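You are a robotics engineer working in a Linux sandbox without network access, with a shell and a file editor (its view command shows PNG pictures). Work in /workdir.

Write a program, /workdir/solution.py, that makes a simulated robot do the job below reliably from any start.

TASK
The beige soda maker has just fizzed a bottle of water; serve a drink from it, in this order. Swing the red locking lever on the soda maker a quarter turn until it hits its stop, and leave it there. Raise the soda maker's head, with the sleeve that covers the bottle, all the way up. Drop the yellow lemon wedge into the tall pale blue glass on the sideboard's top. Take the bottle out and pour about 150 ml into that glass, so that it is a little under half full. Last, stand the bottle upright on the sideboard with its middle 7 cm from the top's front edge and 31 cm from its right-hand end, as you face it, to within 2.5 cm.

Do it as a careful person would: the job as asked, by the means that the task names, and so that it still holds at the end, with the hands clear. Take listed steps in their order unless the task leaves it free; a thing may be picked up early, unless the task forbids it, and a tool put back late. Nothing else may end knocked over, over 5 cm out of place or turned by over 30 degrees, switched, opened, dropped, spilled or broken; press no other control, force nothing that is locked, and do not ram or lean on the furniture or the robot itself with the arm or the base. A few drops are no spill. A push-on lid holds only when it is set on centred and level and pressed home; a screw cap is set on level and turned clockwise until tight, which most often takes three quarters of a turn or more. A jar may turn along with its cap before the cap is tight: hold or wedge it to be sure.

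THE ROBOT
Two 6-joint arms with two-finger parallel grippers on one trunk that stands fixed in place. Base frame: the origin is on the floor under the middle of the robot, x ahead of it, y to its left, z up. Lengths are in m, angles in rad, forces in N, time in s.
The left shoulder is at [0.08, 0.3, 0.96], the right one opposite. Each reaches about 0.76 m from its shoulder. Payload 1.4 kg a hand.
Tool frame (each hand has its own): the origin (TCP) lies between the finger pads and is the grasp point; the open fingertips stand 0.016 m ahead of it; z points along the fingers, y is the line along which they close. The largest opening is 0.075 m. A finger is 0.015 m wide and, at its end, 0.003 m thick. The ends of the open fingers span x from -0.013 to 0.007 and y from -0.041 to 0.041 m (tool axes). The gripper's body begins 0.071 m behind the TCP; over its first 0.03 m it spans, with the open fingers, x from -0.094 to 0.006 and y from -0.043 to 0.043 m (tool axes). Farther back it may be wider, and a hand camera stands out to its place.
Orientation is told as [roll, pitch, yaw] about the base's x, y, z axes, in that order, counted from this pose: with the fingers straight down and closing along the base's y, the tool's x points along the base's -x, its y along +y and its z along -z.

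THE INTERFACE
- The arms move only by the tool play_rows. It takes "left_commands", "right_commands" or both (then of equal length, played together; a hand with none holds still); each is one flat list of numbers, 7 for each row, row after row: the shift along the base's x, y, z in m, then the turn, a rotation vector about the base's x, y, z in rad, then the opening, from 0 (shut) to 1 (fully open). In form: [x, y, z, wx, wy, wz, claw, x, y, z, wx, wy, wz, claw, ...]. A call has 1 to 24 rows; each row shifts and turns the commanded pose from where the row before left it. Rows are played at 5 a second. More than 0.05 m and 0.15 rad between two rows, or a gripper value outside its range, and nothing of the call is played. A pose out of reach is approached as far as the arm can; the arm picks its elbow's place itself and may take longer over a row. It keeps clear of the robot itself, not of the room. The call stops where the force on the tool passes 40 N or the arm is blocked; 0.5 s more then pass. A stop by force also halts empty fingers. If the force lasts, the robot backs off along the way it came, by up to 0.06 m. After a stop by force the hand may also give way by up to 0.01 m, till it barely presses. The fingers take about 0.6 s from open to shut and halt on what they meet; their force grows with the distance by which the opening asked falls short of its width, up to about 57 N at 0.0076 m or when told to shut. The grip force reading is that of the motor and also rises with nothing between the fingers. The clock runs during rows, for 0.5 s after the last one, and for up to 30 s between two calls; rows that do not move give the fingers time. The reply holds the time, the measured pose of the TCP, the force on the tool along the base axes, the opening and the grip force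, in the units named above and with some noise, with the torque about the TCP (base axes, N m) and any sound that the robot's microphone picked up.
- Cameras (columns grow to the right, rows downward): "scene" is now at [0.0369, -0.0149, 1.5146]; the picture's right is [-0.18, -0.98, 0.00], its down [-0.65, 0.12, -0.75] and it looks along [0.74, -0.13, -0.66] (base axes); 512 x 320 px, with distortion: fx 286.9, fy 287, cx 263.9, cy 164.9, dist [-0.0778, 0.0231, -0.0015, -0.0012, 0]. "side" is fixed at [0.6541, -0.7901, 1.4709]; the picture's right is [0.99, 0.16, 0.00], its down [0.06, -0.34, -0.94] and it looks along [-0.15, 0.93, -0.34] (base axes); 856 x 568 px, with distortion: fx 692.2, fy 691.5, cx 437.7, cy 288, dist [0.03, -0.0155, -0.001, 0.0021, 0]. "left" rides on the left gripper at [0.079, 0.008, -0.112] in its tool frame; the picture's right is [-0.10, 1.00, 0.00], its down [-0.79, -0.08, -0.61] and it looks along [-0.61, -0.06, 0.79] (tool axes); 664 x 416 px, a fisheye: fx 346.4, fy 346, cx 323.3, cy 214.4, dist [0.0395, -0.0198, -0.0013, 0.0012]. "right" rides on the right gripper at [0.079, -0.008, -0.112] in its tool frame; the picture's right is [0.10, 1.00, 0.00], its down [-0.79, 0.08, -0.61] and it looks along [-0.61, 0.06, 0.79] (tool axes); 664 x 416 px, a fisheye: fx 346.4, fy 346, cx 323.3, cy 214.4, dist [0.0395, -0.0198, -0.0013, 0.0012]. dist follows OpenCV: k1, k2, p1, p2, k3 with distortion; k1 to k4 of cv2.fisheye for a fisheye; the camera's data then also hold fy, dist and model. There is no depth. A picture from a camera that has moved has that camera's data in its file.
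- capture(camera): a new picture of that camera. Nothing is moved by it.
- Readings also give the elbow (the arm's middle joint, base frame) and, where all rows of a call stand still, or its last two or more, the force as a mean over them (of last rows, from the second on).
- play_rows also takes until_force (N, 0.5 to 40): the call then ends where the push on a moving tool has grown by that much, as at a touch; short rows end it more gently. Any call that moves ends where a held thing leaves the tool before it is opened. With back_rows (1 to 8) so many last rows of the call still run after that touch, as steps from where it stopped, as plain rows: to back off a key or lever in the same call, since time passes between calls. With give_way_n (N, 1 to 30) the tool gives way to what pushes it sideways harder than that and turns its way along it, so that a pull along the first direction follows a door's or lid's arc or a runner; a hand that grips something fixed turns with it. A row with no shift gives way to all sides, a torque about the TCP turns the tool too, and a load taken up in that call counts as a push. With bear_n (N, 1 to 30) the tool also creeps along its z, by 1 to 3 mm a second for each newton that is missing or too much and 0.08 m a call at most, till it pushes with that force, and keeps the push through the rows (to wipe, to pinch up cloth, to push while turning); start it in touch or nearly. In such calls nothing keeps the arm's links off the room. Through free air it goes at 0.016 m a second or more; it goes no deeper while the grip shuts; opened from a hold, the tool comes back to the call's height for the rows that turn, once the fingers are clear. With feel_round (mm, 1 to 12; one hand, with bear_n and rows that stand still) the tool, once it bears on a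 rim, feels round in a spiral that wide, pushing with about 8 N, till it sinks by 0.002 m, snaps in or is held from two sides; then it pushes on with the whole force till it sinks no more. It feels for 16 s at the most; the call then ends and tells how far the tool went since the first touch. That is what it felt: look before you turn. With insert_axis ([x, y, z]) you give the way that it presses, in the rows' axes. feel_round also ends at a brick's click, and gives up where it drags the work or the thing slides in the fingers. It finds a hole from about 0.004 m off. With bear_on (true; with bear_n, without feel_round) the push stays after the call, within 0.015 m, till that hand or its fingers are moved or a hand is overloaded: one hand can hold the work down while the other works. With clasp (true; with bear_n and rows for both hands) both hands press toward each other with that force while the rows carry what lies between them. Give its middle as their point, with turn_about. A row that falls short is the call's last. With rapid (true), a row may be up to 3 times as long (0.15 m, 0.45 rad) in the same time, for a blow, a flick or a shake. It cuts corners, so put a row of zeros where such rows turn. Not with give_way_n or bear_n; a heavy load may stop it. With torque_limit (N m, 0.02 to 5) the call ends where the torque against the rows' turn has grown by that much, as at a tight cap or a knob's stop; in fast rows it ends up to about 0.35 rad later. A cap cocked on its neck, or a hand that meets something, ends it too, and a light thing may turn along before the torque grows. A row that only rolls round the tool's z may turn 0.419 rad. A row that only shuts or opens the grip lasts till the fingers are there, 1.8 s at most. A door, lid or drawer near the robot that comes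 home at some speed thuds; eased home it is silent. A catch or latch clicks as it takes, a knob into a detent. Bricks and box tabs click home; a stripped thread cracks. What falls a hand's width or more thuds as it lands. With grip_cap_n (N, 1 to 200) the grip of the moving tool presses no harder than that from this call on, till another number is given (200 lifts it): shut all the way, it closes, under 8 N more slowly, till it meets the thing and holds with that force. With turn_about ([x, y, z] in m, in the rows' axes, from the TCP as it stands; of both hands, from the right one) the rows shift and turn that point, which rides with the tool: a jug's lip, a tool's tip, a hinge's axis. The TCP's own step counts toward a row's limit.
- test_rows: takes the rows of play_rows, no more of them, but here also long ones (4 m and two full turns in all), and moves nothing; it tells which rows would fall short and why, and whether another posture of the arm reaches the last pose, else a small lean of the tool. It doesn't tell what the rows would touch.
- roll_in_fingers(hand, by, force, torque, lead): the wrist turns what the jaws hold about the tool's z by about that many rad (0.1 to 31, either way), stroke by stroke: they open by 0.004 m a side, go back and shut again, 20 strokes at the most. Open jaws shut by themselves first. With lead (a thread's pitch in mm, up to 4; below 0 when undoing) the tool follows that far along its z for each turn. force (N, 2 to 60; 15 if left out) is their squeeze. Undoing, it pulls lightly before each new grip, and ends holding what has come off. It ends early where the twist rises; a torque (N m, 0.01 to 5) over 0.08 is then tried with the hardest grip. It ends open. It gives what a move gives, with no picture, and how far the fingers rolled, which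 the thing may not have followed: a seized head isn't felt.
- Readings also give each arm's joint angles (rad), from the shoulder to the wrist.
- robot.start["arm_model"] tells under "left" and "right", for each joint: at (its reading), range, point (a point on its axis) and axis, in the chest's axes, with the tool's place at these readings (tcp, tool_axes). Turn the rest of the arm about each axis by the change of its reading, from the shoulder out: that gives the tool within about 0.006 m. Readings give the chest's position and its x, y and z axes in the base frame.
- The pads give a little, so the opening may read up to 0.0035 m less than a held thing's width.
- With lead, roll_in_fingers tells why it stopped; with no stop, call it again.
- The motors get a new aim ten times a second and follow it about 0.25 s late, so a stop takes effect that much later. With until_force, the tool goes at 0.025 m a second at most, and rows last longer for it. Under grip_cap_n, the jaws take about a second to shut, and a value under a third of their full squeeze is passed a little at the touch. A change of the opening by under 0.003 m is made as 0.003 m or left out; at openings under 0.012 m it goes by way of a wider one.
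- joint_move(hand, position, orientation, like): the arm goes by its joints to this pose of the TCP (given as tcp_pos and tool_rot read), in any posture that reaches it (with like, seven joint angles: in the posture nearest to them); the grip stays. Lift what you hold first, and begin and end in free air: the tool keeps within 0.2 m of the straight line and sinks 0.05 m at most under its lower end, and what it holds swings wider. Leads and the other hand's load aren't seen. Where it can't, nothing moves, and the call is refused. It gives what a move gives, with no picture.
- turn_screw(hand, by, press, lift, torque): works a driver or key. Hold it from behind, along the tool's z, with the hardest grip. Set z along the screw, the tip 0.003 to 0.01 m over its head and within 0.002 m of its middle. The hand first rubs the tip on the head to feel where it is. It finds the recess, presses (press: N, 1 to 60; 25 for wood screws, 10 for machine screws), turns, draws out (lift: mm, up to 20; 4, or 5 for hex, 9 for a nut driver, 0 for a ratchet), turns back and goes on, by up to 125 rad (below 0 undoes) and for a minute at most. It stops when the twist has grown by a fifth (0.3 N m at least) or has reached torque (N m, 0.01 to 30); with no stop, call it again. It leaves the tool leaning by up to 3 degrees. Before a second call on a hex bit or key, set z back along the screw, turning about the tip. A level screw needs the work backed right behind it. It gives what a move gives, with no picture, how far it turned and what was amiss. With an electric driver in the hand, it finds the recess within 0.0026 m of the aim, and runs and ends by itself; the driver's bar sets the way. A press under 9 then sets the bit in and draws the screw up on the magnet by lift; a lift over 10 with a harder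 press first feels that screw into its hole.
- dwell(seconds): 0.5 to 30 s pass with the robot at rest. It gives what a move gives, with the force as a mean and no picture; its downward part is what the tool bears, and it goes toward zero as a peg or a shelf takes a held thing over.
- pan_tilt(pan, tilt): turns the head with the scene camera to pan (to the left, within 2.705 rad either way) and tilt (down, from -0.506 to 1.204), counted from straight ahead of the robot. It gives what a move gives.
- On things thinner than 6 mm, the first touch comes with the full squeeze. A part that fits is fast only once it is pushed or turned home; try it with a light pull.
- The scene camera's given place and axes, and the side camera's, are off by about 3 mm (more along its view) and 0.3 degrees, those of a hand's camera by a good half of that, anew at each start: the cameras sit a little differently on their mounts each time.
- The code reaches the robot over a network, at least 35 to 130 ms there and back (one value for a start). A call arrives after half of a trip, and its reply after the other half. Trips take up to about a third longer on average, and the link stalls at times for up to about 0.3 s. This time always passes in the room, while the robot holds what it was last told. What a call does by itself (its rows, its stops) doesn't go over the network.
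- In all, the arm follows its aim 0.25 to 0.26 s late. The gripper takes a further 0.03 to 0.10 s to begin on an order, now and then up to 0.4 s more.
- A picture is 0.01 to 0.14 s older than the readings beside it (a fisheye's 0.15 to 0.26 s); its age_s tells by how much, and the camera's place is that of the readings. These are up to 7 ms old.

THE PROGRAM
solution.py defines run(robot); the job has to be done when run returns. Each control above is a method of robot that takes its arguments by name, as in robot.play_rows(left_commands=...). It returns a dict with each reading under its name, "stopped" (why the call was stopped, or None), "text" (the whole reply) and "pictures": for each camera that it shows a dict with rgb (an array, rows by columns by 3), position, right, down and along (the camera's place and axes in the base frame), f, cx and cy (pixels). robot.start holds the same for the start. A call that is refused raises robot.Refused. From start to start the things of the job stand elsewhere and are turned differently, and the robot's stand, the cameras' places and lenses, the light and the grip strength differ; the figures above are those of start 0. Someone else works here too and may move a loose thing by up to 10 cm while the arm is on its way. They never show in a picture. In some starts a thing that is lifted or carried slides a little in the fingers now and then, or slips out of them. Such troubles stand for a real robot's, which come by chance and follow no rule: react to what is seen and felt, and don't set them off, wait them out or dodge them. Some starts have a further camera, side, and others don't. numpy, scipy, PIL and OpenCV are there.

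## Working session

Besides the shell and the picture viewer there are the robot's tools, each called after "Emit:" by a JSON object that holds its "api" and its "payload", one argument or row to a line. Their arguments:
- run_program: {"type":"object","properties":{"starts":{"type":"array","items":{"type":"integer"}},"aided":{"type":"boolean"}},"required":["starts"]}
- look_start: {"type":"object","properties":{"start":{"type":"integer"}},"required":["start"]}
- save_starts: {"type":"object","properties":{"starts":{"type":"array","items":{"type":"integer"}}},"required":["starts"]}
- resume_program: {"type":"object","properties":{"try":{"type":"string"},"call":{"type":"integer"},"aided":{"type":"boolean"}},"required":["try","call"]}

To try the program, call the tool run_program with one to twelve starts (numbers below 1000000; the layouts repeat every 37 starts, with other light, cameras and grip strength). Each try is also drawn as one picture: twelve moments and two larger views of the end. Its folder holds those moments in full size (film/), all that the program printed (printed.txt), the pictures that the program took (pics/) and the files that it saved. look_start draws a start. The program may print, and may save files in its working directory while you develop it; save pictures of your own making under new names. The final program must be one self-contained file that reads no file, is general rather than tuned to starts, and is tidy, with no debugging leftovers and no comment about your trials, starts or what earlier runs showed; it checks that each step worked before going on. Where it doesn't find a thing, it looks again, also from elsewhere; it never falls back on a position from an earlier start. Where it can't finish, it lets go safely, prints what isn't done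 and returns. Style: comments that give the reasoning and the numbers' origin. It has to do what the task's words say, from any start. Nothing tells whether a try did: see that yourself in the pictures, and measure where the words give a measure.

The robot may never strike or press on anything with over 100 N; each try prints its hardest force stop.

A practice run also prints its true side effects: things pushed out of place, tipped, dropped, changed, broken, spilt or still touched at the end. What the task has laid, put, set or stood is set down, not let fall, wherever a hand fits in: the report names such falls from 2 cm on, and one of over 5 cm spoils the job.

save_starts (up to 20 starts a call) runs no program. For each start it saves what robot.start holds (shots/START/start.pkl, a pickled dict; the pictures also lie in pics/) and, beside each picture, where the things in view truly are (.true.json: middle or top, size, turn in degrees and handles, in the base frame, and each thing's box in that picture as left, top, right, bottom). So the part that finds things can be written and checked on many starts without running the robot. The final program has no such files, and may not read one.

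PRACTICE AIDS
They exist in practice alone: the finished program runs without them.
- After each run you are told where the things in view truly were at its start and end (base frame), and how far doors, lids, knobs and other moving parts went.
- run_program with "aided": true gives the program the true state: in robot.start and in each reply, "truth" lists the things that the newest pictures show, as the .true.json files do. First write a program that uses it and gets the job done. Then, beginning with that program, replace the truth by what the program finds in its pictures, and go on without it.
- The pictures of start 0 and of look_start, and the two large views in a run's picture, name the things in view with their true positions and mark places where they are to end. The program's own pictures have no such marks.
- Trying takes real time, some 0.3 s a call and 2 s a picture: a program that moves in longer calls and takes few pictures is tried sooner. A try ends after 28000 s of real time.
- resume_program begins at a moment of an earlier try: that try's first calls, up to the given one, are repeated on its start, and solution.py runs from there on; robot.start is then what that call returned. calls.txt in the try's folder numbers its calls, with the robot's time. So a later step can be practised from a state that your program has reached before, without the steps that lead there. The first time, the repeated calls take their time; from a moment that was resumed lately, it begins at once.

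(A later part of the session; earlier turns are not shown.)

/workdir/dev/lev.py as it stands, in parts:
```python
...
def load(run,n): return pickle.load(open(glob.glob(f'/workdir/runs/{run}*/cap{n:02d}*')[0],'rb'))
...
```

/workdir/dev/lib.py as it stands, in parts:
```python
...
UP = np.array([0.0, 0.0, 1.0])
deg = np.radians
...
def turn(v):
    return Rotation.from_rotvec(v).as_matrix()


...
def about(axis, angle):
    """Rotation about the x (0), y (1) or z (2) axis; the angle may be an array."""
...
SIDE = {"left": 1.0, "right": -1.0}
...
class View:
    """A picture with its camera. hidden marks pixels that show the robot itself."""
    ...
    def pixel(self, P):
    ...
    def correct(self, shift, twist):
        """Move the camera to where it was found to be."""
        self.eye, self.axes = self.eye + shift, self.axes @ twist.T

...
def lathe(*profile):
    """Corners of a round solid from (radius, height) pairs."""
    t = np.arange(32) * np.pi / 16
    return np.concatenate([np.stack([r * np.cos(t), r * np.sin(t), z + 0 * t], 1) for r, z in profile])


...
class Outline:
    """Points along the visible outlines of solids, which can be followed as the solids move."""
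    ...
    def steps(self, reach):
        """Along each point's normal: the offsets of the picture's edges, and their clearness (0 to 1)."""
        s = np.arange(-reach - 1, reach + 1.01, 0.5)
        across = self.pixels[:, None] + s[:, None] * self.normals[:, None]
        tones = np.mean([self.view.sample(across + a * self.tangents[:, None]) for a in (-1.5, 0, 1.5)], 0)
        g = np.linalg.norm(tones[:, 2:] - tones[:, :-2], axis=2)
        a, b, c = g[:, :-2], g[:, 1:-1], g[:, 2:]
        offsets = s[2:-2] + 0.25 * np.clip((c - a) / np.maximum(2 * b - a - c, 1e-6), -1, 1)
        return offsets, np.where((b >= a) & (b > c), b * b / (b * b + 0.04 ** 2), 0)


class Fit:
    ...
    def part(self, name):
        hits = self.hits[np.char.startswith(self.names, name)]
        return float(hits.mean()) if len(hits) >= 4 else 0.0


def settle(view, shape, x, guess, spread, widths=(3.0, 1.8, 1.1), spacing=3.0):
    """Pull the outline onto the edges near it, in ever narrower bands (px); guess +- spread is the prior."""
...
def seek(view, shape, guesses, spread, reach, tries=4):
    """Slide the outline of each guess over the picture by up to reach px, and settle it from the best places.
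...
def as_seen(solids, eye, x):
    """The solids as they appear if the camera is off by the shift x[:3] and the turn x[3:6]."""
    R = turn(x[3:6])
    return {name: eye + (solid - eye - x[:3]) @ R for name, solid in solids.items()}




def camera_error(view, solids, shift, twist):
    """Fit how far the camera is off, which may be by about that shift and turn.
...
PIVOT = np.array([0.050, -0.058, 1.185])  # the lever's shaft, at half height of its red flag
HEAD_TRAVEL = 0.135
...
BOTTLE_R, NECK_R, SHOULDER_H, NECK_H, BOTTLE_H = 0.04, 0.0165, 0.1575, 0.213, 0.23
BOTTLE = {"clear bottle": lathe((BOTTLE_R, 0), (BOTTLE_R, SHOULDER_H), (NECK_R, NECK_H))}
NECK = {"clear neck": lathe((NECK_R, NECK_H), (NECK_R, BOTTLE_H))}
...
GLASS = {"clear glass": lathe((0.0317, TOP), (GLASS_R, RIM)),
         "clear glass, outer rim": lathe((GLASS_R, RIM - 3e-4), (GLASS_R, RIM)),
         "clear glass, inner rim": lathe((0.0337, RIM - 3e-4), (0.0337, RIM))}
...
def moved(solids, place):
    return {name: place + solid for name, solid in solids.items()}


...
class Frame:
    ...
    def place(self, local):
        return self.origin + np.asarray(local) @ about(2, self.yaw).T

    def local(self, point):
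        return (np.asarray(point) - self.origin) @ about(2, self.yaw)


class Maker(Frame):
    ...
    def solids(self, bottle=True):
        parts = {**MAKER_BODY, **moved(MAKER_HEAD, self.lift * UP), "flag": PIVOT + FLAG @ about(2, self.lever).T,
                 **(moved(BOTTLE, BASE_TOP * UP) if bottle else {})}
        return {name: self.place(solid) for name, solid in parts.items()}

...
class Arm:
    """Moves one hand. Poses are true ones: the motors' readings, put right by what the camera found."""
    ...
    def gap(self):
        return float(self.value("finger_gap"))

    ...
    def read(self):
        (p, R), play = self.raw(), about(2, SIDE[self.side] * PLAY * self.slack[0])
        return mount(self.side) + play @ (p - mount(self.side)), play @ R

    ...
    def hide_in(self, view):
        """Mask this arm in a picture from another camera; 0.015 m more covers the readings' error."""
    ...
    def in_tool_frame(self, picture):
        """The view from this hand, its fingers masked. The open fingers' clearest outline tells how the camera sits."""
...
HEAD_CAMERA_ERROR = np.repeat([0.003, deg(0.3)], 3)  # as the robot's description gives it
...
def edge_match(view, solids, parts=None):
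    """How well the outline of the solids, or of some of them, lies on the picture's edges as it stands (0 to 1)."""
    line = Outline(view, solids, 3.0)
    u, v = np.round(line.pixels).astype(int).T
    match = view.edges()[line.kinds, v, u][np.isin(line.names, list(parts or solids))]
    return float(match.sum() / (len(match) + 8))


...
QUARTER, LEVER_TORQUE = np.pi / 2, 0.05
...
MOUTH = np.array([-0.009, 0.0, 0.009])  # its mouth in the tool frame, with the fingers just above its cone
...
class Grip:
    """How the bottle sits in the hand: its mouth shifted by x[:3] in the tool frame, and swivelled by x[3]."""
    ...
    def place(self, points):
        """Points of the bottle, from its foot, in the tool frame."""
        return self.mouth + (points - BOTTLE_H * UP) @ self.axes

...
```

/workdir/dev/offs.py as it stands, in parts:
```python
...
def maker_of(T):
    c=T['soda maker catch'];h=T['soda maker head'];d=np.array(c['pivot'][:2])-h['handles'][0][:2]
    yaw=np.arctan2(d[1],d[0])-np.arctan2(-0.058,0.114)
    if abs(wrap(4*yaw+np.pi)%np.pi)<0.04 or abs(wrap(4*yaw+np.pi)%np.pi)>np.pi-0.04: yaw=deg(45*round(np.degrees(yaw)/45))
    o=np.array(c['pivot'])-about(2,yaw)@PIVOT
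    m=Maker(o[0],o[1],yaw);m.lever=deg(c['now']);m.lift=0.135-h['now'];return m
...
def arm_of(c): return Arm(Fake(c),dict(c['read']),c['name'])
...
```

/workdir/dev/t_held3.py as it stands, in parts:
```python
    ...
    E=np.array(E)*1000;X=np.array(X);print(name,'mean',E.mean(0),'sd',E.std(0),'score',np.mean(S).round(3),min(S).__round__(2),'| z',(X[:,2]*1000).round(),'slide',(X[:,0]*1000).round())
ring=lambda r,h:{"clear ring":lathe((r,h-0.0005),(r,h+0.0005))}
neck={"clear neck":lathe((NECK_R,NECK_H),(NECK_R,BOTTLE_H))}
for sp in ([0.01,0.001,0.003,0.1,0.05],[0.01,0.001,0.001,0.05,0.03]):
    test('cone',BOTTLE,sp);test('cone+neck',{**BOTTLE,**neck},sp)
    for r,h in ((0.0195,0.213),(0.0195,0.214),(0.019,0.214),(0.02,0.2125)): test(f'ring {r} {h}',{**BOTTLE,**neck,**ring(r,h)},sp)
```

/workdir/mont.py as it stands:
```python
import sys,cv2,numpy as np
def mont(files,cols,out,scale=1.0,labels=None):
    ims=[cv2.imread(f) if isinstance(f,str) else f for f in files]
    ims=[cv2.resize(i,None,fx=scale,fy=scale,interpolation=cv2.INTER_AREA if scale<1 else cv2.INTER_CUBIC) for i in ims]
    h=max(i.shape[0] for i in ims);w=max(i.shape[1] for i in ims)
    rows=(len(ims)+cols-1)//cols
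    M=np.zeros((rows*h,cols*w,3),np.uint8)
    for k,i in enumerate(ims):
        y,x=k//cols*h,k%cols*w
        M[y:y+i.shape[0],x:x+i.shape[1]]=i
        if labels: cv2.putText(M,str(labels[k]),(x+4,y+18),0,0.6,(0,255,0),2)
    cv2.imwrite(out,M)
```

```bash
cd /workdir && cat dev/offs.py | cut -c1-200 | head -30; cat > dev/g_data.py <<'E'
# in-hand bottle pictures with the true place of the bottle's middle in the tool frame
import sys;sys.path[:0]=['/workdir','/workdir/dev']
from offs import *
import re
from multiprocessing import Pool
def one(f):
    d=f.rsplit('/',1)[0];c=pickle.load(open(f,'rb'));n=int(re.search(r'cap(\d+)',f)[1]);a=arm_of(c);T=c['T']
    txt=open(d+'/log.txt').read()
    tot=[(int(m[1]),np.array(m[2].split(),float)/1000,deg(np.array(m[3].split(),float))) for m in re.finditer(r'learn '+a.side[0]+r' cap (\d+) moved \[.*?\] total \[(.*?)\] \[(.*?)\]',txt)]
    _,dp,dw=min(tot,key=lambda t:abs(t[0]-n+0.1))
    # the camera's mount, from an earlier picture with open fingers
    for g in sorted(glob.glob(d+f'/cap*_{a.side}_fix.pkl'))[:6]:
        cc=pickle.load(open(g,'rb'));b=arm_of(cc);b.camera=a.camera;b.in_tool_frame(cc['cam']);a.camera=b.camera
    v=a.in_tool_frame(c['cam']);tool=View(c['cam']);tool.eye,tool.axes,tool.hidden=v.eye.copy(),v.axes.copy(),v.hidden.copy()
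    p,R=a.read();p,R=p+dp,turn(dw)@R
    v.correct(p+R@v.eye-v.eye,R)
    piv=np.array(T['soda maker catch']['pivot']);ax=T['soda maker'];yaw=deg(ax['yaw']+90)
    o=piv-about(2,yaw)@PIVOT;m=Maker(o[0],o[1],yaw,QUARTER,HEAD_TRAVEL)
    sol={**m.solids(False),**moved(GLASS,np.r_[T['tall glass']['centre'][:2],0])}
    fit=camera_error(v,sol,0.008,0.025);tw=turn(fit.x[3:6]);p,R=v.eye+fit.x[:3]+tw@(p-v.eye),tw@R
    return dict(f=f,side=a.side,gap=a.gap(),eye=tool.eye,axes=tool.axes,hidden=tool.hidden,loc=(np.array(T['soda bottle']['centre'])-p)@R,score=fit.score,n=len(fit.hits),R=R,tilt=T['soda bottle']['tilt'])
fs=[f for f in sorted(glob.glob('/workdir/runs/04[24]*/cap*sight_grip*')) if 'start27' not in f or int(re.search(r'cap(\d+)',f)[1])<130]
D=Pool(2).map(one,fs);pickle.dump(D,open('/tmp/gdata.pkl','wb'))
for d in D: print(d['f'][14:36],d['side'][0],'score %.2f n %d'%(d['score'],d['n']),(d['loc']*1000).round(),'sw %.0f'%np.degrees(np.arctan2(*(d['loc']-MOUTH)[[2,0]])-np.arctan2(*Grip().place(np.array([0,0,BOTTLE_H-1])) [[2,0]])),d['tilt'])
E
cd dev && OMP_NUM_THREADS=1 python3 g_data.py
```

```text
import sys,pickle,glob;sys.path[:0]=['/workdir','/workdir/dev']
from lib import *
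np.set_printoptions(precision=1,suppress=True,linewidth=200)
def maker_of(T):
    c=T['soda maker catch'];h=T['soda maker head'];d=np.array(c['pivot'][:2])-h['handles'][0][:2]
    yaw=np.arctan2(d[1],d[0])-np.arctan2(-0.058,0.114)
    if abs(wrap(4*yaw+np.pi)%np.pi)<0.04 or abs(wrap(4*yaw+np.pi)%np.pi)>np.pi-0.04: yaw=deg(45*round(np.degrees(yaw)/45))
    o=np.array(c['pivot'])-about(2,yaw)@PIVOT
    m=Maker(o[0],o[1],yaw);m.lever=deg(c['now']);m.lift=0.135-h['now'];return m
class Fake:
    def __init__(s,c): s.c=c
    def capture(s,camera): return {'pictures':{camera:s.c['cam']}}
def arm_of(c): return Arm(Fake(c),dict(c['read']),c['name'])
if __name__=='__main__':
  out=[]
  for f in sorted(glob.glob('/workdir/runs/*/cap*_left_*.pkl')+glob.glob('/workdir/runs/*/cap*_right_*.pkl')):
    c=pickle.load(open(f,'rb'))
    if 'soda maker head' not in c['T'] or 'soda maker catch' not in c['T']: continue
    try: a=arm_of(c);m=maker_of(c['T'])
    except Exception as e: continue
    v=a.look();D=m.solids()
    fit=seek(v,lambda x:as_seen(D,v.eye,x),np.zeros(6),np.r_[[0.015]*3,[0.05]*3],70)
    if fit.score<0.56 or len(fit.hits)<200: continue
    a.learn(v,fit.x);q,qt=joints_for(a.side,[a.read(),a.pose()])[0]
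    out.append((f.split('/')[-2].split('start')[1],a.side,q,a.read(),a.pose(),np.array(a.value('force')),f))
    print(f.split('/')[-2][:3],out[-1][0],a.side[0],f.split('_')[-1][:-4].ljust(7),round(fit.score,2),'q',np.degrees(q).round(0),'d',np.degrees(qt-q),'sh',a.shift*1000,flush=True)
  pickle.dump(out,open('/tmp/offs.pkl','wb'))multiprocessing.pool.RemoteTraceback: 
"""
Traceback (most recent call last):
  File "/workdir/dev/g_data.py", line 7, in one
    d=f.rsplit('/',1)[0];c=pickle.load(open(f,'rb'));n=int(re.search(r'cap(\d+)',f)[1]);a=arm_of(c);T=c['T']
                                                                                          ~~~~~~^^^
  File "/workdir/dev/offs.py", line 13, in arm_of
    def arm_of(c): return Arm(Fake(c),dict(c['read']),c['name'])
                          ~~~^^^^^^^^^^^^^^^^^^^^^^^^^^^^^^^^^^^
  File "/workdir/dev/lib.py", line 656, in __init__
    self.in_tool_frame(robot.start["pictures"][side])
                       ^^^^^^^^^^^
AttributeError: 'Fake' object has no attribute 'start'
"""

The above exception was the direct cause of the following exception:

Traceback (most recent call last):
  File "/workdir/dev/g_data.py", line 23, in <module>
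    D=Pool(2).map(one,fs);pickle.dump(D,open('/tmp/gdata.pkl','wb'))
AttributeError: 'Fake' object has no attribute 'start'
```

```bash
cd /workdir/dev && sed -i 's/def __init__(s,c): s.c=c$/def __init__(s,c): s.c=c;s.start={"pictures":{c["name"]:c["cam"]}}/' offs.py && python3 - <<'E'
s=open('g_data.py').read()
s=s.replace("""    piv=np.array(T['soda maker catch']['pivot']);ax=T['soda maker'];yaw=deg(ax['yaw']+90)
    o=piv-about(2,yaw)@PIVOT;m=Maker(o[0],o[1],yaw,QUARTER,HEAD_TRAVEL)
""","    m=maker_of(T)\n")
open('g_data.py','w').write(s)
E
OMP_NUM_THREADS=1 python3 g_data.py | awk '{printf "%s | ", $0; if (NR%2==0) print ""}' | sed -E 's/ +/ /g; s/_start/\//g; s/score//g'
```

```text
042/10/cap26_righ r  0.58 n 302 [102. -3. -9.] sw -2 2 | 042/10/cap28_righ r  0.74 n 796 [108. 4. 8.] sw 7 66 | 
042/10/cap46_righ r  0.89 n 252 [109. 0. 7.] sw 6 1 | 042/14/cap28_righ r  0.81 n 501 [106. -1. 0.] sw 3 4 | 
042/14/cap30_righ r  0.69 n 824 [106. 1. 7.] sw 6 71 | 042/14/cap44_righ r  0.86 n 397 [117. -0. 10.] sw 8 1 | 
042/20/cap27_righ r  0.80 n 494 [99. -2. 4.] sw 5 2 | 042/20/cap29_righ r  0.67 n 786 [105. -0. 27.] sw 17 67 | 
042/20/cap45_righ r  0.78 n 361 [106. -3. 22.] sw 14 11 | 042/20/cap51_left l  0.58 n 310 [106. -3. -7.] sw -0 2 | 
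042/26/cap103_rig r  0.75 n 310 [110. 2. 3.] sw 5 2 | 042/26/cap88_righ r  0.76 n 389 [114. 3. -0.] sw 3 1 | 
042/26/cap90_righ r  0.71 n 721 [112. 2. 4.] sw 5 70 | 042/33/cap26_left l  0.78 n 339 [106. -4. -14.] sw -4 3 | 
042/33/cap28_left l  0.65 n 685 [109. -1. -13.] sw -3 69 | 042/33/cap41_left l  0.77 n 337 [109. -3. -15.] sw -4 1 | 
042/7/cap32_left_ l  0.89 n 121 [110. 1. -8.] sw -0 3 | 042/7/cap34_left_ l  0.74 n 639 [108. 1. 3.] sw 4 68 | 
042/7/cap50_left_ l  0.57 n 309 [105. -1. 1.] sw 3 4 | 044/12/cap27_righ r  0.70 n 351 [105. 1. 11.] sw 8 3 | 
044/12/cap29_righ r  0.68 n 969 [106. -1. 16.] sw 11 73 | 044/12/cap43_righ r  0.76 n 373 [109. -5. 18.] sw 12 3 | 
044/12/cap49_righ r  0.74 n 368 [107. -3. -8.] sw -1 2 | 044/17/cap30_righ r  0.75 n 378 [106. 4. 6.] sw 6 2 | 
044/17/cap32_righ r  0.71 n 668 [106. 2. 15.] sw 11 68 | 044/17/cap48_righ r  0.75 n 348 [106. 1. 13.] sw 10 5 | 
044/21/cap27_left l  0.48 n 357 [102. -2. -11.] sw -3 2 | 044/21/cap29_left l  0.69 n 646 [104. -1. -9.] sw -2 71 | 
044/21/cap43_left l  0.75 n 354 [102. -4. -9.] sw -1 3 | 044/27/cap114_rig r  0.54 n 291 [106. -2. -20.] sw -7 20 | 
044/27/cap116_rig r  0.60 n 860 [106. -0. -22.] sw -8 74 | 044/27/cap46_righ r  0.42 n 336 [105. 1. -33.] sw -13 6 | 
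044/27/cap48_righ r  0.65 n 771 [107. -1. -30.] sw -11 68 | 044/28/cap53_left l  0.91 n 52 [115. 9. -5.] sw 1 2 | 
044/28/cap55_left l  0.78 n 571 [111. 4. 9.] sw 8 67 | 044/28/cap79_left l  0.84 n 420 [113. 5. 17.] sw 11 6 | 
044/3/cap43_left_ l  0.00 n 0 [112. -7. -12.] sw -3 3 | 044/3/cap45_left_ l  0.79 n 563 [109. -2. -5.] sw 1 70 | 
044/3/cap58_left_ l  0.80 n 384 [113. -2. 1.] sw 4 3 | 044/34/cap33_left l  0.55 n 289 [103. -3. -8.] sw -1 0 | 
044/34/cap35_left l  0.70 n 540 [105. -1. -6.] sw 0 73 | 044/34/cap46_left l  0.78 n 327 [105. -3. -5.] sw 0 3 | 
044/5/cap27_right r  0.56 n 356 [107. 2. -3.] sw 2 2 | 044/5/cap29_right r  0.71 n 789 [ 98. -10. 49.] sw 28 64 | 
044/5/cap64_right r  0.77 n 426 [108. -1. 37.] sw 21 20 | 044/5/cap70_left_ l  0.52 n 374 [109. 1. -9.] sw -1 3 | 
```

```bash
cd /workdir/dev && cat > g_test.py <<'E'
import sys;sys.path[:0]=['/workdir','/workdir/dev']
from offs import *
import time
from multiprocessing import Pool
D=pickle.load(open('/tmp/gdata.pkl','rb'))
def view_of(d):
    v=View(pickle.load(open(d['f'],'rb'))['cam']);v.eye,v.axes,v.hidden=d['eye'],d['axes'],d['hidden'];return v
ring=lambda r,h,t=0.0005:{"clear ring":lathe((r,h-t),(r,h+t))}
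def fit_one(a):
    d,SOL,spread,k=a;v=view_of(d);t=time.process_time()
    shape=lambda x:{n:Grip(x).place(s) for n,s in SOL.items()}
    G=np.array([[sl,0,dz,sw] for sl in (-0.003,0.003,0.009,0.015) for dz in (-0.024,-0.016,-0.008,0,0.005) for sw in deg([-16,-8,0,8,16,24])])
    m=np.array([edge_match(v,shape(g)) for g in G])
    fits=[settle(v,shape,g,g*[1,0,1,1],np.array(spread),(5,3,1.8,1.1)) for g in G[np.argsort(-m)[:k]]]
    f=max(fits,key=lambda f:f.score)
    return f.x,f.score,Grip(f.x).place(0.115*UP)-d['loc'],time.process_time()-t
def test(name,SOL,spread,k=8,show=False):
    R=Pool(2).map(fit_one,[(d,SOL,spread,k) for d in D]);E=np.array([r[2] for r in R])*1000;S=np.array([r[1] for r in R])
    ok=np.abs(E).max(1)<12
    print(name,'bad',(~ok).sum(),'mean',E[ok].mean(0),'sd',E[ok].std(0),'score %.2f min %.2f'%(S.mean(),S.min()),'cpu %.1f'%np.mean([r[3] for r in R]),'bad scores',S[~ok].round(2).tolist(),flush=True)
    if show:
        for d,r in zip(D,R): print(d['f'][14:34],(r[0][:3]*1000).round(),'sw %.0f'%np.degrees(r[0][3]),'%.2f'%r[1],(r[2]*1000).round())
    return R
if __name__=='__main__':
    sp=[0.005,0.002,0.005,0.07]
    test('cone+neck',{**BOTTLE,**NECK},sp)
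    for r,h in ((0.0195,0.213),(0.0195,0.215),(0.0185,0.213)): test(f'ring {r} {h}',{**BOTTLE,**NECK,**ring(r,h)},sp)
E
OMP_NUM_THREADS=1 python3 g_test.py
```

```text
cone+neck bad 1 mean [-1.3  0.4  1.2] sd [4.5 2.4 4.2] score 0.46 min 0.30 cpu 0.5 bad scores [0.34]
ring 0.0195 0.213 bad 4 mean [-0.3  0.4  0. ] sd [3.8 2.4 4.1] score 0.42 min 0.27 cpu 0.5 bad scores [0.49, 0.46, 0.4, 0.34]
ring 0.0195 0.215 bad 3 mean [ 1.3  0.4 -1.2] sd [5.1 2.4 4.8] score 0.40 min 0.25 cpu 0.6 bad scores [0.5, 0.43, 0.33]
ring 0.0185 0.213 bad 2 mean [-0.9  0.3  0.6] sd [4.2 2.4 4.7] score 0.43 min 0.27 cpu 0.6 bad scores [0.49, 0.34]
```

```bash
cd /workdir/dev && cat > g_show.py <<'E'
from g_test import *
from mont import *
SOL={**BOTTLE,**NECK,**ring(0.0195,0.213)};ims=[];L=[]
for k in eval(sys.argv[1]):
    d=D[k];x,s,e,_=fit_one((d,{**BOTTLE,**NECK},[0.005,0.002,0.005,0.07],8));v=view_of(d)
    im=cv2.resize(v.rgb[:,:,::-1].copy(),None,fx=2,fy=2,interpolation=cv2.INTER_CUBIC)
    o=Outline(v,{n:Grip(x).place(so) for n,so in SOL.items()},9.0)
    for u,w in o.pixels: cv2.circle(im,(int(u*2+1),int(w*2+1)),1,(0,255,0),-1)
    ims.append(im[::-1,::-1][300:,330:1030].copy());L.append(f"{d['f'][14:32]} {s:.2f} {(e*1000).round()}")
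mont(ims,3,'/workdir/v/a.png',0.75,L)
E
python3 g_show.py "[1,7,19,34,45,32]"
```

```text
(no output)
```

View /workdir/v/a.png

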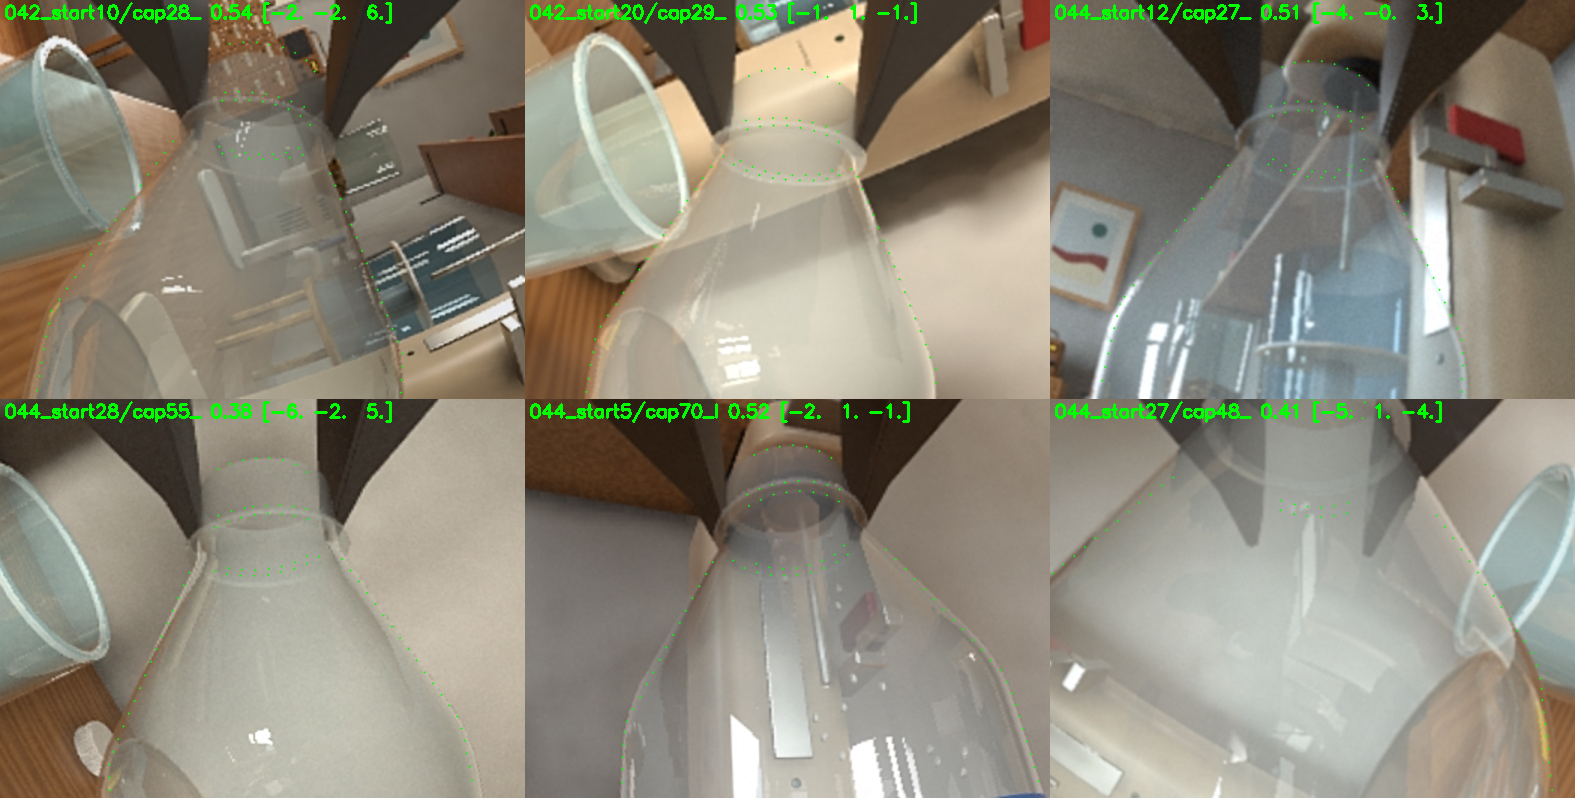

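```bash
cd /workdir/dev && cat > g_t2.py <<'E'
from g_test import *
sp=[0.005,0.002,0.005,0.07]
for top in (0.213,0.209):
  B={"clear bottle": lathe((BOTTLE_R, 0), (BOTTLE_R, SHOULDER_H), (NECK_R, top))}
  for r,h,t in ((0.0205,0.213,0.0007),(0.0205,0.211,0.0007),(0.0215,0.212,0.0007)): test(f'top {top} ring {r} {h}',{**B,**NECK,**ring(r,h,t)},sp,12)
test('cone only',BOTTLE,sp,12)
test('cone+neck',{**BOTTLE,**NECK},sp,12)
test('cone+neck tight',{**BOTTLE,**NECK},[0.004,0.002,0.003,0.05],12)
E
OMP_NUM_THREADS=1 python3 g_t2.py
```

```text
top 0.213 ring 0.0205 0.213 bad 3 mean [0.3 0.2 1.1] sd [3.5 2.5 3.5] score 0.41 min 0.26 cpu 0.7 bad scores [0.33, 0.33, 0.33]
top 0.213 ring 0.0205 0.211 bad 2 mean [-1.6  0.3  1.7] sd [3.1 2.4 3.2] score 0.42 min 0.28 cpu 0.7 bad scores [0.33, 0.3]
top 0.213 ring 0.0215 0.212 bad 1 mean [-0.8  0.4  1.4] sd [3.3 2.4 3.7] score 0.41 min 0.28 cpu 0.7 bad scores [0.29]
top 0.209 ring 0.0205 0.213 bad 6 mean [0.1 0.6 0.1] sd [4.  2.  4.1] score 0.39 min 0.25 cpu 0.7 bad scores [0.41, 0.45, 0.33, 0.37, 0.3, 0.5]
top 0.209 ring 0.0205 0.211 bad 3 mean [-2.6  0.4  1.5] sd [3.4 2.4 3.7] score 0.40 min 0.25 cpu 0.7 bad scores [0.32, 0.3, 0.46]
top 0.209 ring 0.0215 0.212 bad 3 mean [-1.3  0.4  1.2] sd [3.1 2.3 3.6] score 0.39 min 0.24 cpu 0.7 bad scores [0.45, 0.31, 0.49]
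cone only bad 2 mean [-2.   0.4  1.2] sd [3.2 2.3 3.5] score 0.54 min 0.36 cpu 0.4 bad scores [0.6, 0.36]
cone+neck bad 1 mean [-1.6  0.4  1.5] sd [4.6 2.4 4.3] score 0.47 min 0.30 cpu 0.6 bad scores [0.34]
cone+neck tight bad 2 mean [-2.1  0.3  1.4] sd [3.7 2.3 4.2] score 0.46 min 0.30 cpu 0.6 bad scores [0.49, 0.34]
```

```bash
cd /workdir/dev && cat > g_t3.py <<'E'
from g_test import *
SOL={**BOTTLE,**NECK,**ring(0.021,0.212,0.0007)};sp=np.array([0.005,0.002,0.005,0.07])
def allfits(d):
    v=view_of(d);shape=lambda x:{n:Grip(x).place(s) for n,s in SOL.items()}
    G=np.array([[sl,0,dz,sw] for sl in (-0.003,0.003,0.009,0.015) for dz in (-0.024,-0.016,-0.008,0,0.005) for sw in deg([-16,-8,0,8,16,24])])
    m=np.array([edge_match(v,shape(g)) for g in G])
    return [(g,mm,(lambda f:(f.x,f.score,f.part('clear bottle'),Grip(f.x).place(0.115*UP)-d['loc']))(settle(v,shape,g,g*[1,0,1,1],sp,(5,3,1.8,1.1)))) for g,mm in zip(G,m)]
A=Pool(2).map(allfits,D);pickle.dump(A,open('/tmp/gall.pkl','wb'))
for d,a in zip(D,A):
    good=[r for r in a if np.abs(r[2][3]).max()<0.009];bad=[r for r in a if np.abs(r[2][3]).max()>0.014]
    b=max(bad,key=lambda r:r[2][1]);g=max(good,key=lambda r:r[2][1]) if good else None
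    if g is None or g[2][1]-b[2][1]<0.06:
        rank=g and min(sum(q[1]>r[1] for q in a) for r in good if r[2][1]>g[2][1]-0.02)
        print(d['f'][14:34],'truth %.2f'%d['score'],'good',g and ((g[2][0][:3]*1000).round(),round(np.degrees(g[2][0][3])),round(g[2][1],2),round(g[2][2],2),int(rank)),'bad',(b[2][0][:3]*1000).round(),round(np.degrees(b[2][0][3])),round(b[2][1],2),round(b[2][2],2),(b[2][3]*1000).round())
E
OMP_NUM_THREADS=1 python3 g_t3.py
```

```text
042_start10/cap28_ri truth 0.74 good (array([-2.,  2.,  1.]), 8, 0.48, 0.59, 10) bad [  7.   3. -29.] 32 0.49 0.54 [-5. -1. 18.]
042_start26/cap103_r truth 0.75 good (array([ 6.,  1., -1.]), 10, 0.47, 0.52, 26) bad [ 12.   1. -29.] 32 0.43 0.5 [-3. -2. 25.]
042_start7/cap34_lef truth 0.74 good (array([ 0., -0., -2.]), 7, 0.37, 0.4, 0) bad [ -4.   1. -11.] 27 0.33 0.34 [-12.   0.  33.]
044_start21/cap43_le truth 0.75 good (array([-1., -1., -3.]), 1, 0.48, 0.55, 3) bad [ -3.  -0. -17.] 16 0.42 0.47 [-1.  4. 17.]
044_start27/cap114_r truth 0.54 good (array([ -5.,  -1., -24.]), 1, 0.33, 0.41, 0) bad [  5.  -1. -28.] -6 0.33 0.4 [  1.   1. -26.]
044_start27/cap46_ri truth 0.42 good (array([ -0.,   1., -19.]), -8, 0.31, 0.37, 15) bad [-11.  -1. -19.] -17 0.33 0.28 [-20.  -2. -25.]
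044_start28/cap55_le truth 0.78 good (array([ 3.,  2., -5.]), 11, 0.36, 0.42, 0) bad [-5.  2.  3.] 17 0.32 0.38 [-12.  -2.  21.]
044_start3/cap43_lef truth 0.00 good (array([ 5., -2., -7.]), 5, 0.31, 0.33, 4) bad [-1. -2. -1.] 7 0.26 0.25 [-7.  5. 19.]
044_start5/cap29_rig truth 0.71 good (array([ 0., -1., -2.]), 30, 0.22, 0.18, 19) bad [ -5.  -2. -10.] 18 0.3 0.36 [  1.   8. -31.]
```

```bash
cd /workdir/dev && cat > g_t4.py <<'E'
from g_test import *
import lib,inspect
src=inspect.getsource(lib.Outline.steps).replace('0.04 ** 2','FAINT[0] ** 2');import textwrap
lib.FAINT=[0.04];exec(textwrap.dedent(src),lib.__dict__);lib.Outline.steps=lib.steps
SOL={**BOTTLE,**NECK,**ring(0.021,0.212,0.0007)};sp=np.array([0.005,0.002,0.003,0.07])
def allfits(a):
    d,faint=a;lib.FAINT[0]=faint
    v=view_of(d);shape=lambda x:{n:Grip(x).place(s) for n,s in SOL.items()}
    G=np.array([[sl,0,dz,sw] for sl in (-0.002,0.005,0.012) for dz in ((-0.006,0.001) if d['gap']>0.0325 else (-0.024,-0.017)) for sw in deg([-12,-4,4,12,20,28])])
    return [(lambda f:(f.x,f.score,Grip(f.x).place(0.115*UP)-d['loc']))(settle(v,shape,g,g*[1,0,1,1],sp,(5,3,1.8,1.1))) for g in G]
for faint in (0.04,0.02,0.012):
  t=time.time();A=Pool(2).map(allfits,[(d,faint) for d in D]);B=[max(a,key=lambda r:r[1]) for a in A];E=np.array([b[2] for b in B])*1000;ok=np.abs(E).max(1)<12
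  print('faint',faint,'bad',(~ok).sum(),E[ok].mean(0),E[ok].std(0),'score %.2f %.2f'%(np.mean([b[1] for b in B]),min(b[1] for b in B)),'cpu %.1f'%((time.time()-t)*2/len(D)))
  for d,a in zip(D,A):
    good=[r for r in a if np.abs(r[2]).max()<0.010];bad=[r for r in a if np.abs(r[2]).max()>0.014]
    b=max(bad,key=lambda r:r[1]);g=max(good,key=lambda r:r[1]) if good else None
    if g is None or g[1]-b[1]<0.05: print('  ',d['f'][14:34],'truth %.2f'%d['score'],'good',g and ((g[0][:3]*1000).round(),round(np.degrees(g[0][3])),round(g[1],2)),'bad',(b[0][:3]*1000).round(),round(np.degrees(b[0][3])),round(b[1],2),(b[2]*1000).round())
E
OMP_NUM_THREADS=1 python3 g_t4.py
```

```text
faint 0.04 bad 2 [-0.9  0.4  1.4] [3.3 2.4 3.6] score 0.42 0.27 cpu 1.0
   042_start10/cap28_ri truth 0.74 good (array([-1.,  2.,  1.]), 8, 0.48) bad [-5.  1. -6.] 24 0.46 [-12.  -3.  28.]
   042_start7/cap34_lef truth 0.74 good (array([ 0., -0., -1.]), 7, 0.37) bad [-5.  1. -9.] 27 0.32 [-13.   0.  34.]
   044_start3/cap43_lef truth 0.00 good (array([ 4., -2., -5.]), 4, 0.3) bad [-2. -2.  0.] 7 0.26 [-7.  5. 20.]
   044_start5/cap29_rig truth 0.71 good (array([ 4., -1., -8.]), 31, 0.22) bad [-4. -1. -8.] 13 0.29 [  4.   9. -40.]
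faint 0.02 bad 2 [-0.4  0.3  1.4] [3.3 2.4 3.5] score 0.55 0.34 cpu 0.9
   042_start10/cap28_ri truth 0.74 good (array([-1.,  2.,  0.]), 8, 0.56) bad [-6.  1. -5.] 24 0.55 [-12.  -2.  28.]
   044_start21/cap29_le truth 0.69 good (array([ 0., -1., -7.]), 5, 0.48) bad [-4.  1. -2.] 9 0.46 [-2.  2. 19.]
   044_start27/cap114_r truth 0.54 good (array([ -3.,   0., -15.]), 5, 0.35) bad [ -4.   3. -17.] 28 0.39 [-11.   4.  52.]
   044_start27/cap116_r truth 0.60 good (array([ -3.,   1., -17.]), -4, 0.34) bad [  2.  -0. -28.] -2 0.29 [  0.   0. -16.]
   044_start3/cap43_lef truth 0.00 good (array([ 4., -1., -5.]), 3, 0.47) bad [-4. -2.  3.] 9 0.42 [-10.   5.  25.]
   044_start5/cap29_rig truth 0.71 good (array([ 3., -1., -8.]), 31, 0.37) bad [-4. -1. -7.] 12 0.39 [  4.   9. -40.]
faint 0.012 bad 2 [-0.4  0.3  1.9] [3.5 2.5 4.3] score 0.61 0.40 cpu 1.0
   042_start10/cap28_ri truth 0.74 good (array([ 4.,  0., -7.]), 12, 0.59) bad [-4.  1. -8.] 26 0.58 [-12.  -2.  30.]
   042_start26/cap103_r truth 0.75 good (array([4., 2., 3.]), 6, 0.61) bad [-1.  1.  1.] 14 0.59 [-6. -2. 19.]
   042_start33/cap28_le truth 0.65 good (array([ 7., -0., -3.]), -3, 0.5) bad [-4. -0. -4.] 9 0.47 [-7.  1. 20.]
   044_start21/cap27_le truth 0.48 good (array([-2., -1., -8.]), 6, 0.57) bad [-1.  1.  2.] 10 0.57 [ 3.  2. 27.]
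   044_start21/cap29_le truth 0.69 good (array([-1., -1.,  0.]), -4, 0.57) bad [-5.  1. -1.] 10 0.57 [-3.  2. 22.]
   044_start21/cap43_le truth 0.75 good (array([-3.,  1.,  0.]), -3, 0.61) bad [-3.  0.  1.] -12 0.59 [ -6.   4. -20.]
   044_start27/cap114_r truth 0.54 good (array([  4.,   1., -16.]), 3, 0.46) bad [ -4.  -1. -14.] 8 0.45 [-4.  1. 15.]
   044_start27/cap116_r truth 0.60 good (array([ -3.,   1., -18.]), -4, 0.4) bad [  7.  -0. -26.] -4 0.36 [  5.  -0. -18.]
   044_start3/cap45_lef truth 0.79 good (array([ 6., -1., -6.]), 3, 0.53) bad [-2. -0. -6.] 30 0.49 [-14.   1.  51.]
   044_start5/cap29_rig truth 0.71 good (array([-2., -0.,  1.]), 30, 0.46) bad [-2. -0. -7.] 20 0.49 [  3.  10. -23.]
   044_start5/cap64_rig truth 0.77 good (array([-0., -1.,  0.]), 24, 0.65) bad [-2.  1.  2.] 30 0.61 [-12.   2.  17.]
```

```bash
cd /workdir && cp -r src /tmp/src_044 && cd dev && cat > t_filter.py <<'E'
from offs import *
import json
from multiprocessing import Pool
LAY=pickle.load(open('/workdir/dev/layouts.pkl','rb'))
FILTER={"reservoir":lathe((0.08,1.07),(0.08,1.22)),"tank":lathe((0.074,0.995),(0.076,1.07))}
def one(s):
    st=pickle.load(open(f'/workdir/shots/{s}/start.pkl','rb'));v=View(st['pictures']['scene']);m=Maker(*LAY[s%37]['maker'])
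    class Rb: start=st
    for side in SIDE: Arm(Rb,dict(st),side).hide_in(v)
    g=m.place([0.07,0.23,0]);within=0.08
    reach = int(within * v.f / np.linalg.norm(g + UP - v.eye)) + 4
    steps = within / 2 * np.array(list(itertools.product((0, -1, 1), repeat=2)))
    f=seek(v, lambda x: moved(FILTER, np.r_[x, 0]), g[:2] + steps, np.full(2, within), reach)
    return s,(m.local(np.r_[f.x,0])[:2]-[0.1,0.26])*1000,f.score,len(f.hits)
R=Pool(2).map(one,list(range(40))+list(range(100,140)))
print(' | '.join(f"{s} {e.round()} {sc:.2f} {n}" for s,e,sc,n in R if sc<0.62 or np.abs(e).max()>12));print(np.median([r[2] for r in R]),np.median([r[1] for r in R],0))
E
OMP_NUM_THREADS=1 python3 t_filter.py
```

```text
0 [86. 47.] 0.52 88 | 1 [43. 56.] 0.69 65 | 2 [7. 6.] 0.56 99 | 3 [77. 39.] 0.59 72 | 4 [64. 32.] 0.60 74 | 5 [60. 28.] 0.47 73 | 6 [54. 28.] 0.50 96 | 7 [1. 4.] 0.61 90 | 8 [46. 67.] 0.56 63 | 9 [62. 42.] 0.60 72 | 10 [16. 22.] 0.64 78 | 11 [77. 34.] 0.59 71 | 12 [46. 57.] 0.60 71 | 13 [55. 37.] 0.56 76 | 14 [75. 17.] 0.62 72 | 15 [64. 41.] 0.52 71 | 16 [60. 25.] 0.53 95 | 17 [59. 16.] 0.51 98 | 18 [61. 47.] 0.52 76 | 19 [51. 33.] 0.51 70 | 20 [-39. -32.] 0.58 75 | 21 [56. 76.] 0.54 69 | 22 [54. 29.] 0.60 97 | 23 [60. 20.] 0.51 75 | 24 [47. 61.] 0.66 64 | 25 [49. 45.] 0.53 81 | 26 [58. 35.] 0.53 83 | 27 [69. 46.] 0.57 65 | 28 [60. 29.] 0.51 91 | 29 [20. 10.] 0.58 82 | 30 [65. 26.] 0.60 76 | 31 [56. 32.] 0.51 83 | 32 [-15. -18.] 0.45 90 | 33 [58. 82.] 0.59 65 | 34 [ 8. 17.] 0.56 83 | 35 [45. 61.] 0.58 67 | 36 [66. 41.] 0.50 73 | 37 [65. 34.] 0.56 83 | 38 [47. 60.] 0.63 65 | 39 [61. 41.] 0.51 80 | 100 [59. 34.] 0.52 75 | 101 [-5. -4.] 0.55 69 | 102 [-12.   2.] 0.52 83 | 103 [-15.  -3.] 0.57 101 | 104 [49. 29.] 0.53 90 | 105 [63. 36.] 0.47 73 | 106 [19. 14.] 0.54 78 | 107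 [-6.  7.] 0.56 79 | 108 [48. 59.] 0.69 62 | 109 [53. 71.] 0.56 63 | 110 [58. 34.] 0.57 85 | 111 [56. 32.] 0.59 70 | 112 [42. 54.] 0.69 60 | 113 [-12.  -7.] 0.48 84 | 114 [57. 37.] 0.51 77 | 115 [55. 25.] 0.53 82 | 116 [58. 29.] 0.51 84 | 117 [62. 34.] 0.55 70 | 118 [40. 55.] 0.59 86 | 119 [43. 56.] 0.56 73 | 120 [90. 56.] 0.51 88 | 121 [ 9. 16.] 0.59 77 | 122 [20. 10.] 0.53 71 | 123 [15. 15.] 0.61 79 | 124 [-6. -6.] 0.53 82 | 125 [69. 17.] 0.63 74 | 126 [-2. -7.] 0.58 86 | 127 [60. 30.] 0.57 86 | 128 [58. 25.] 0.48 88 | 129 [61. 41.] 0.55 67 | 130 [59. 31.] 0.49 86 | 131 [-44. -26.] 0.58 74 | 132 [50. 63.] 0.58 63 | 133 [72. 32.] 0.59 72 | 134 [ 5. -3.] 0.60 80 | 135 [45. 63.] 0.72 58 | 136 [13. 16.] 0.61 75 | 137 [60. 41.] 0.52 67 | 138 [61. 33.] 0.56 83 | 139 [-22.   8.] 0.55 74
0.5598384270542589 [54.6 32.1]
```

```bash
cd /workdir/dev && cat > t_filter2.py <<'E'
from offs import *
from mont import *
LAY=pickle.load(open('/workdir/dev/layouts.pkl','rb'))
FILTER=eval(sys.argv[1]);ims=[];L=[]
for s in (2,10,19,27):
    st=pickle.load(open(f'/workdir/shots/{s}/start.pkl','rb'));v=View(st['pictures']['scene']);m=Maker(*LAY[s%37]['maker']);g=m.place([0.1,0.26,0])
    im=cv2.resize(v.rgb[:,:,::-1].copy(),None,fx=4,fy=4,interpolation=cv2.INTER_CUBIC)
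    for u,w in Outline(v,moved(FILTER,g),3.0).pixels: cv2.circle(im,(int(u*4+2),int(w*4+2)),1,(0,255,0),-1)
    u,w=(v.pixel(g+1.06*UP)*4).astype(int);im=np.pad(im,((300,300),(300,300),(0,0)))
    ims.append(im[w+40:w+560,u+100:u+500].copy());L.append(str(s))
mont(ims,4,'/workdir/v/a.png',1,L)
E
python3 t_filter2.py '{"reservoir":lathe((0.08,1.07),(0.08,1.22)),"tank":lathe((0.074,0.995),(0.076,1.07))}'
```

```text
(no output)
```

View /workdir/v/a.png

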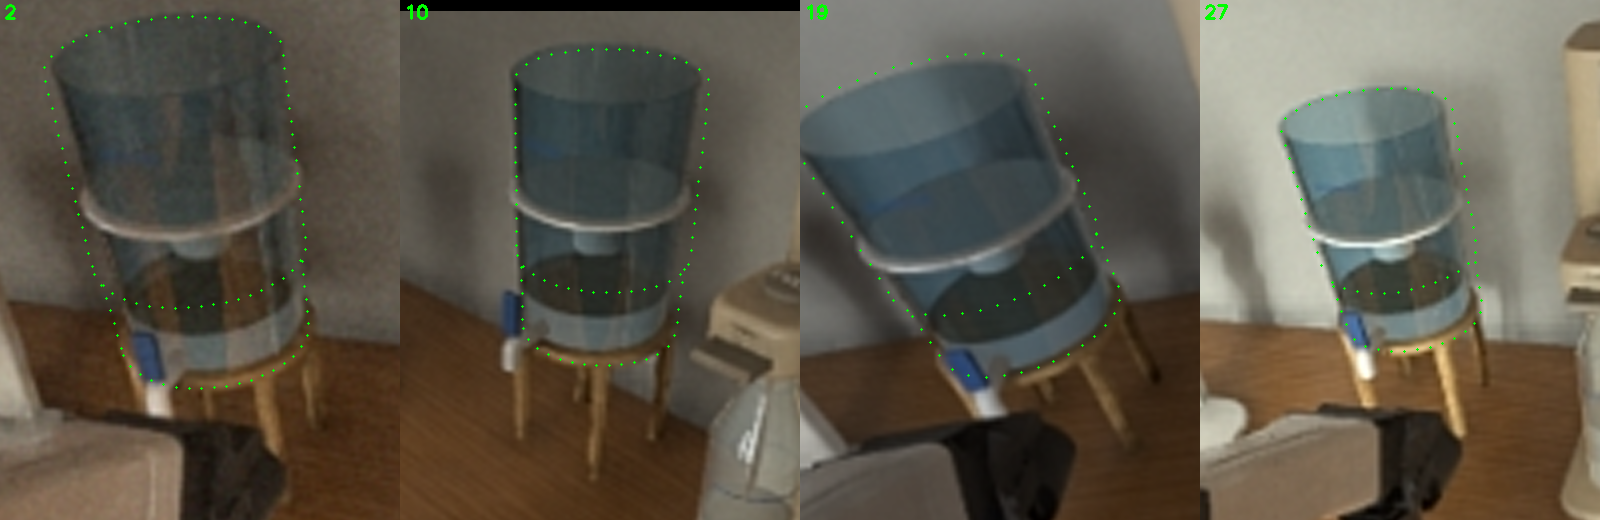

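```bash
cd /workdir/dev && cat > t_filter3.py <<'E'
from offs import *
LAY=pickle.load(open('/workdir/dev/layouts.pkl','rb'))
X=[]
for s in range(0,37,2):
    st=pickle.load(open(f'/workdir/shots/{s}/start.pkl','rb'));v=View(st['pictures']['scene']);m=Maker(*LAY[s%37]['maker']);g=m.place([0.1,0.26,0])
    class Rb: start=st
    for side in SIDE: Arm(Rb,dict(st),side).hide_in(v)
    sh=lambda x:as_seen(moved({"tank":lathe((x[6],x[7]),(x[8],1.22)),"ring":lathe((x[9],x[10]-0.003),(x[9],x[10]+0.003))},g),v.eye,x)
    x=np.r_[np.zeros(6),0.072,1.003,0.077,0.079,1.12];f=settle(v,sh,x,x,np.r_[HEAD_CAMERA_ERROR,[0.005]*5],spacing=2.0);X.append(np.r_[f.x[6:],f.score])
np.set_printoptions(precision=4);print(np.median(X,0),np.std(X,0))
E
python3 t_filter3.py
```

```text
[0.0676 1.0017 0.0747 0.0781 1.1201 0.8397] [0.001  0.0008 0.0009 0.0012 0.0008 0.0266]
```

```bash
cd /workdir/dev && diff -rq ../src /tmp/src_044; sed -i 's/^FILTER=.*/FILTER={"tank":lathe((0.0676,1.002),(0.0747,1.22)),"ring":lathe((0.078,1.117),(0.078,1.123))}/' t_filter.py && OMP_NUM_THREADS=1 python3 t_filter.py; cat sub.py
```

```text
10 [ 5. 13.] 0.80 78 | 14 [14. -1.] 0.79 75 | 33 [ 4. 14.] 0.79 80 | 135 [ -7. -14.] 0.78 68
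0.8061171343762538 [-0.6  2.7]
def sub(f,a,b,n=1):
    f='/workdir/src/'+f if not f.startswith('/') else f
    s=open(f).read();assert s.count(a)>=1,(f,a)
    if n==1: assert s.count(a)==1,(f,a,s.count(a))
    open(f,'w').write(s.replace(a,b))
def between(f,a,b,new):
    f='/workdir/src/'+f if not f.startswith('/') else f
    s=open(f).read();i=s.index(a);j=s.index(b,i);open(f,'w').write(s[:i]+new+s[j:])
```

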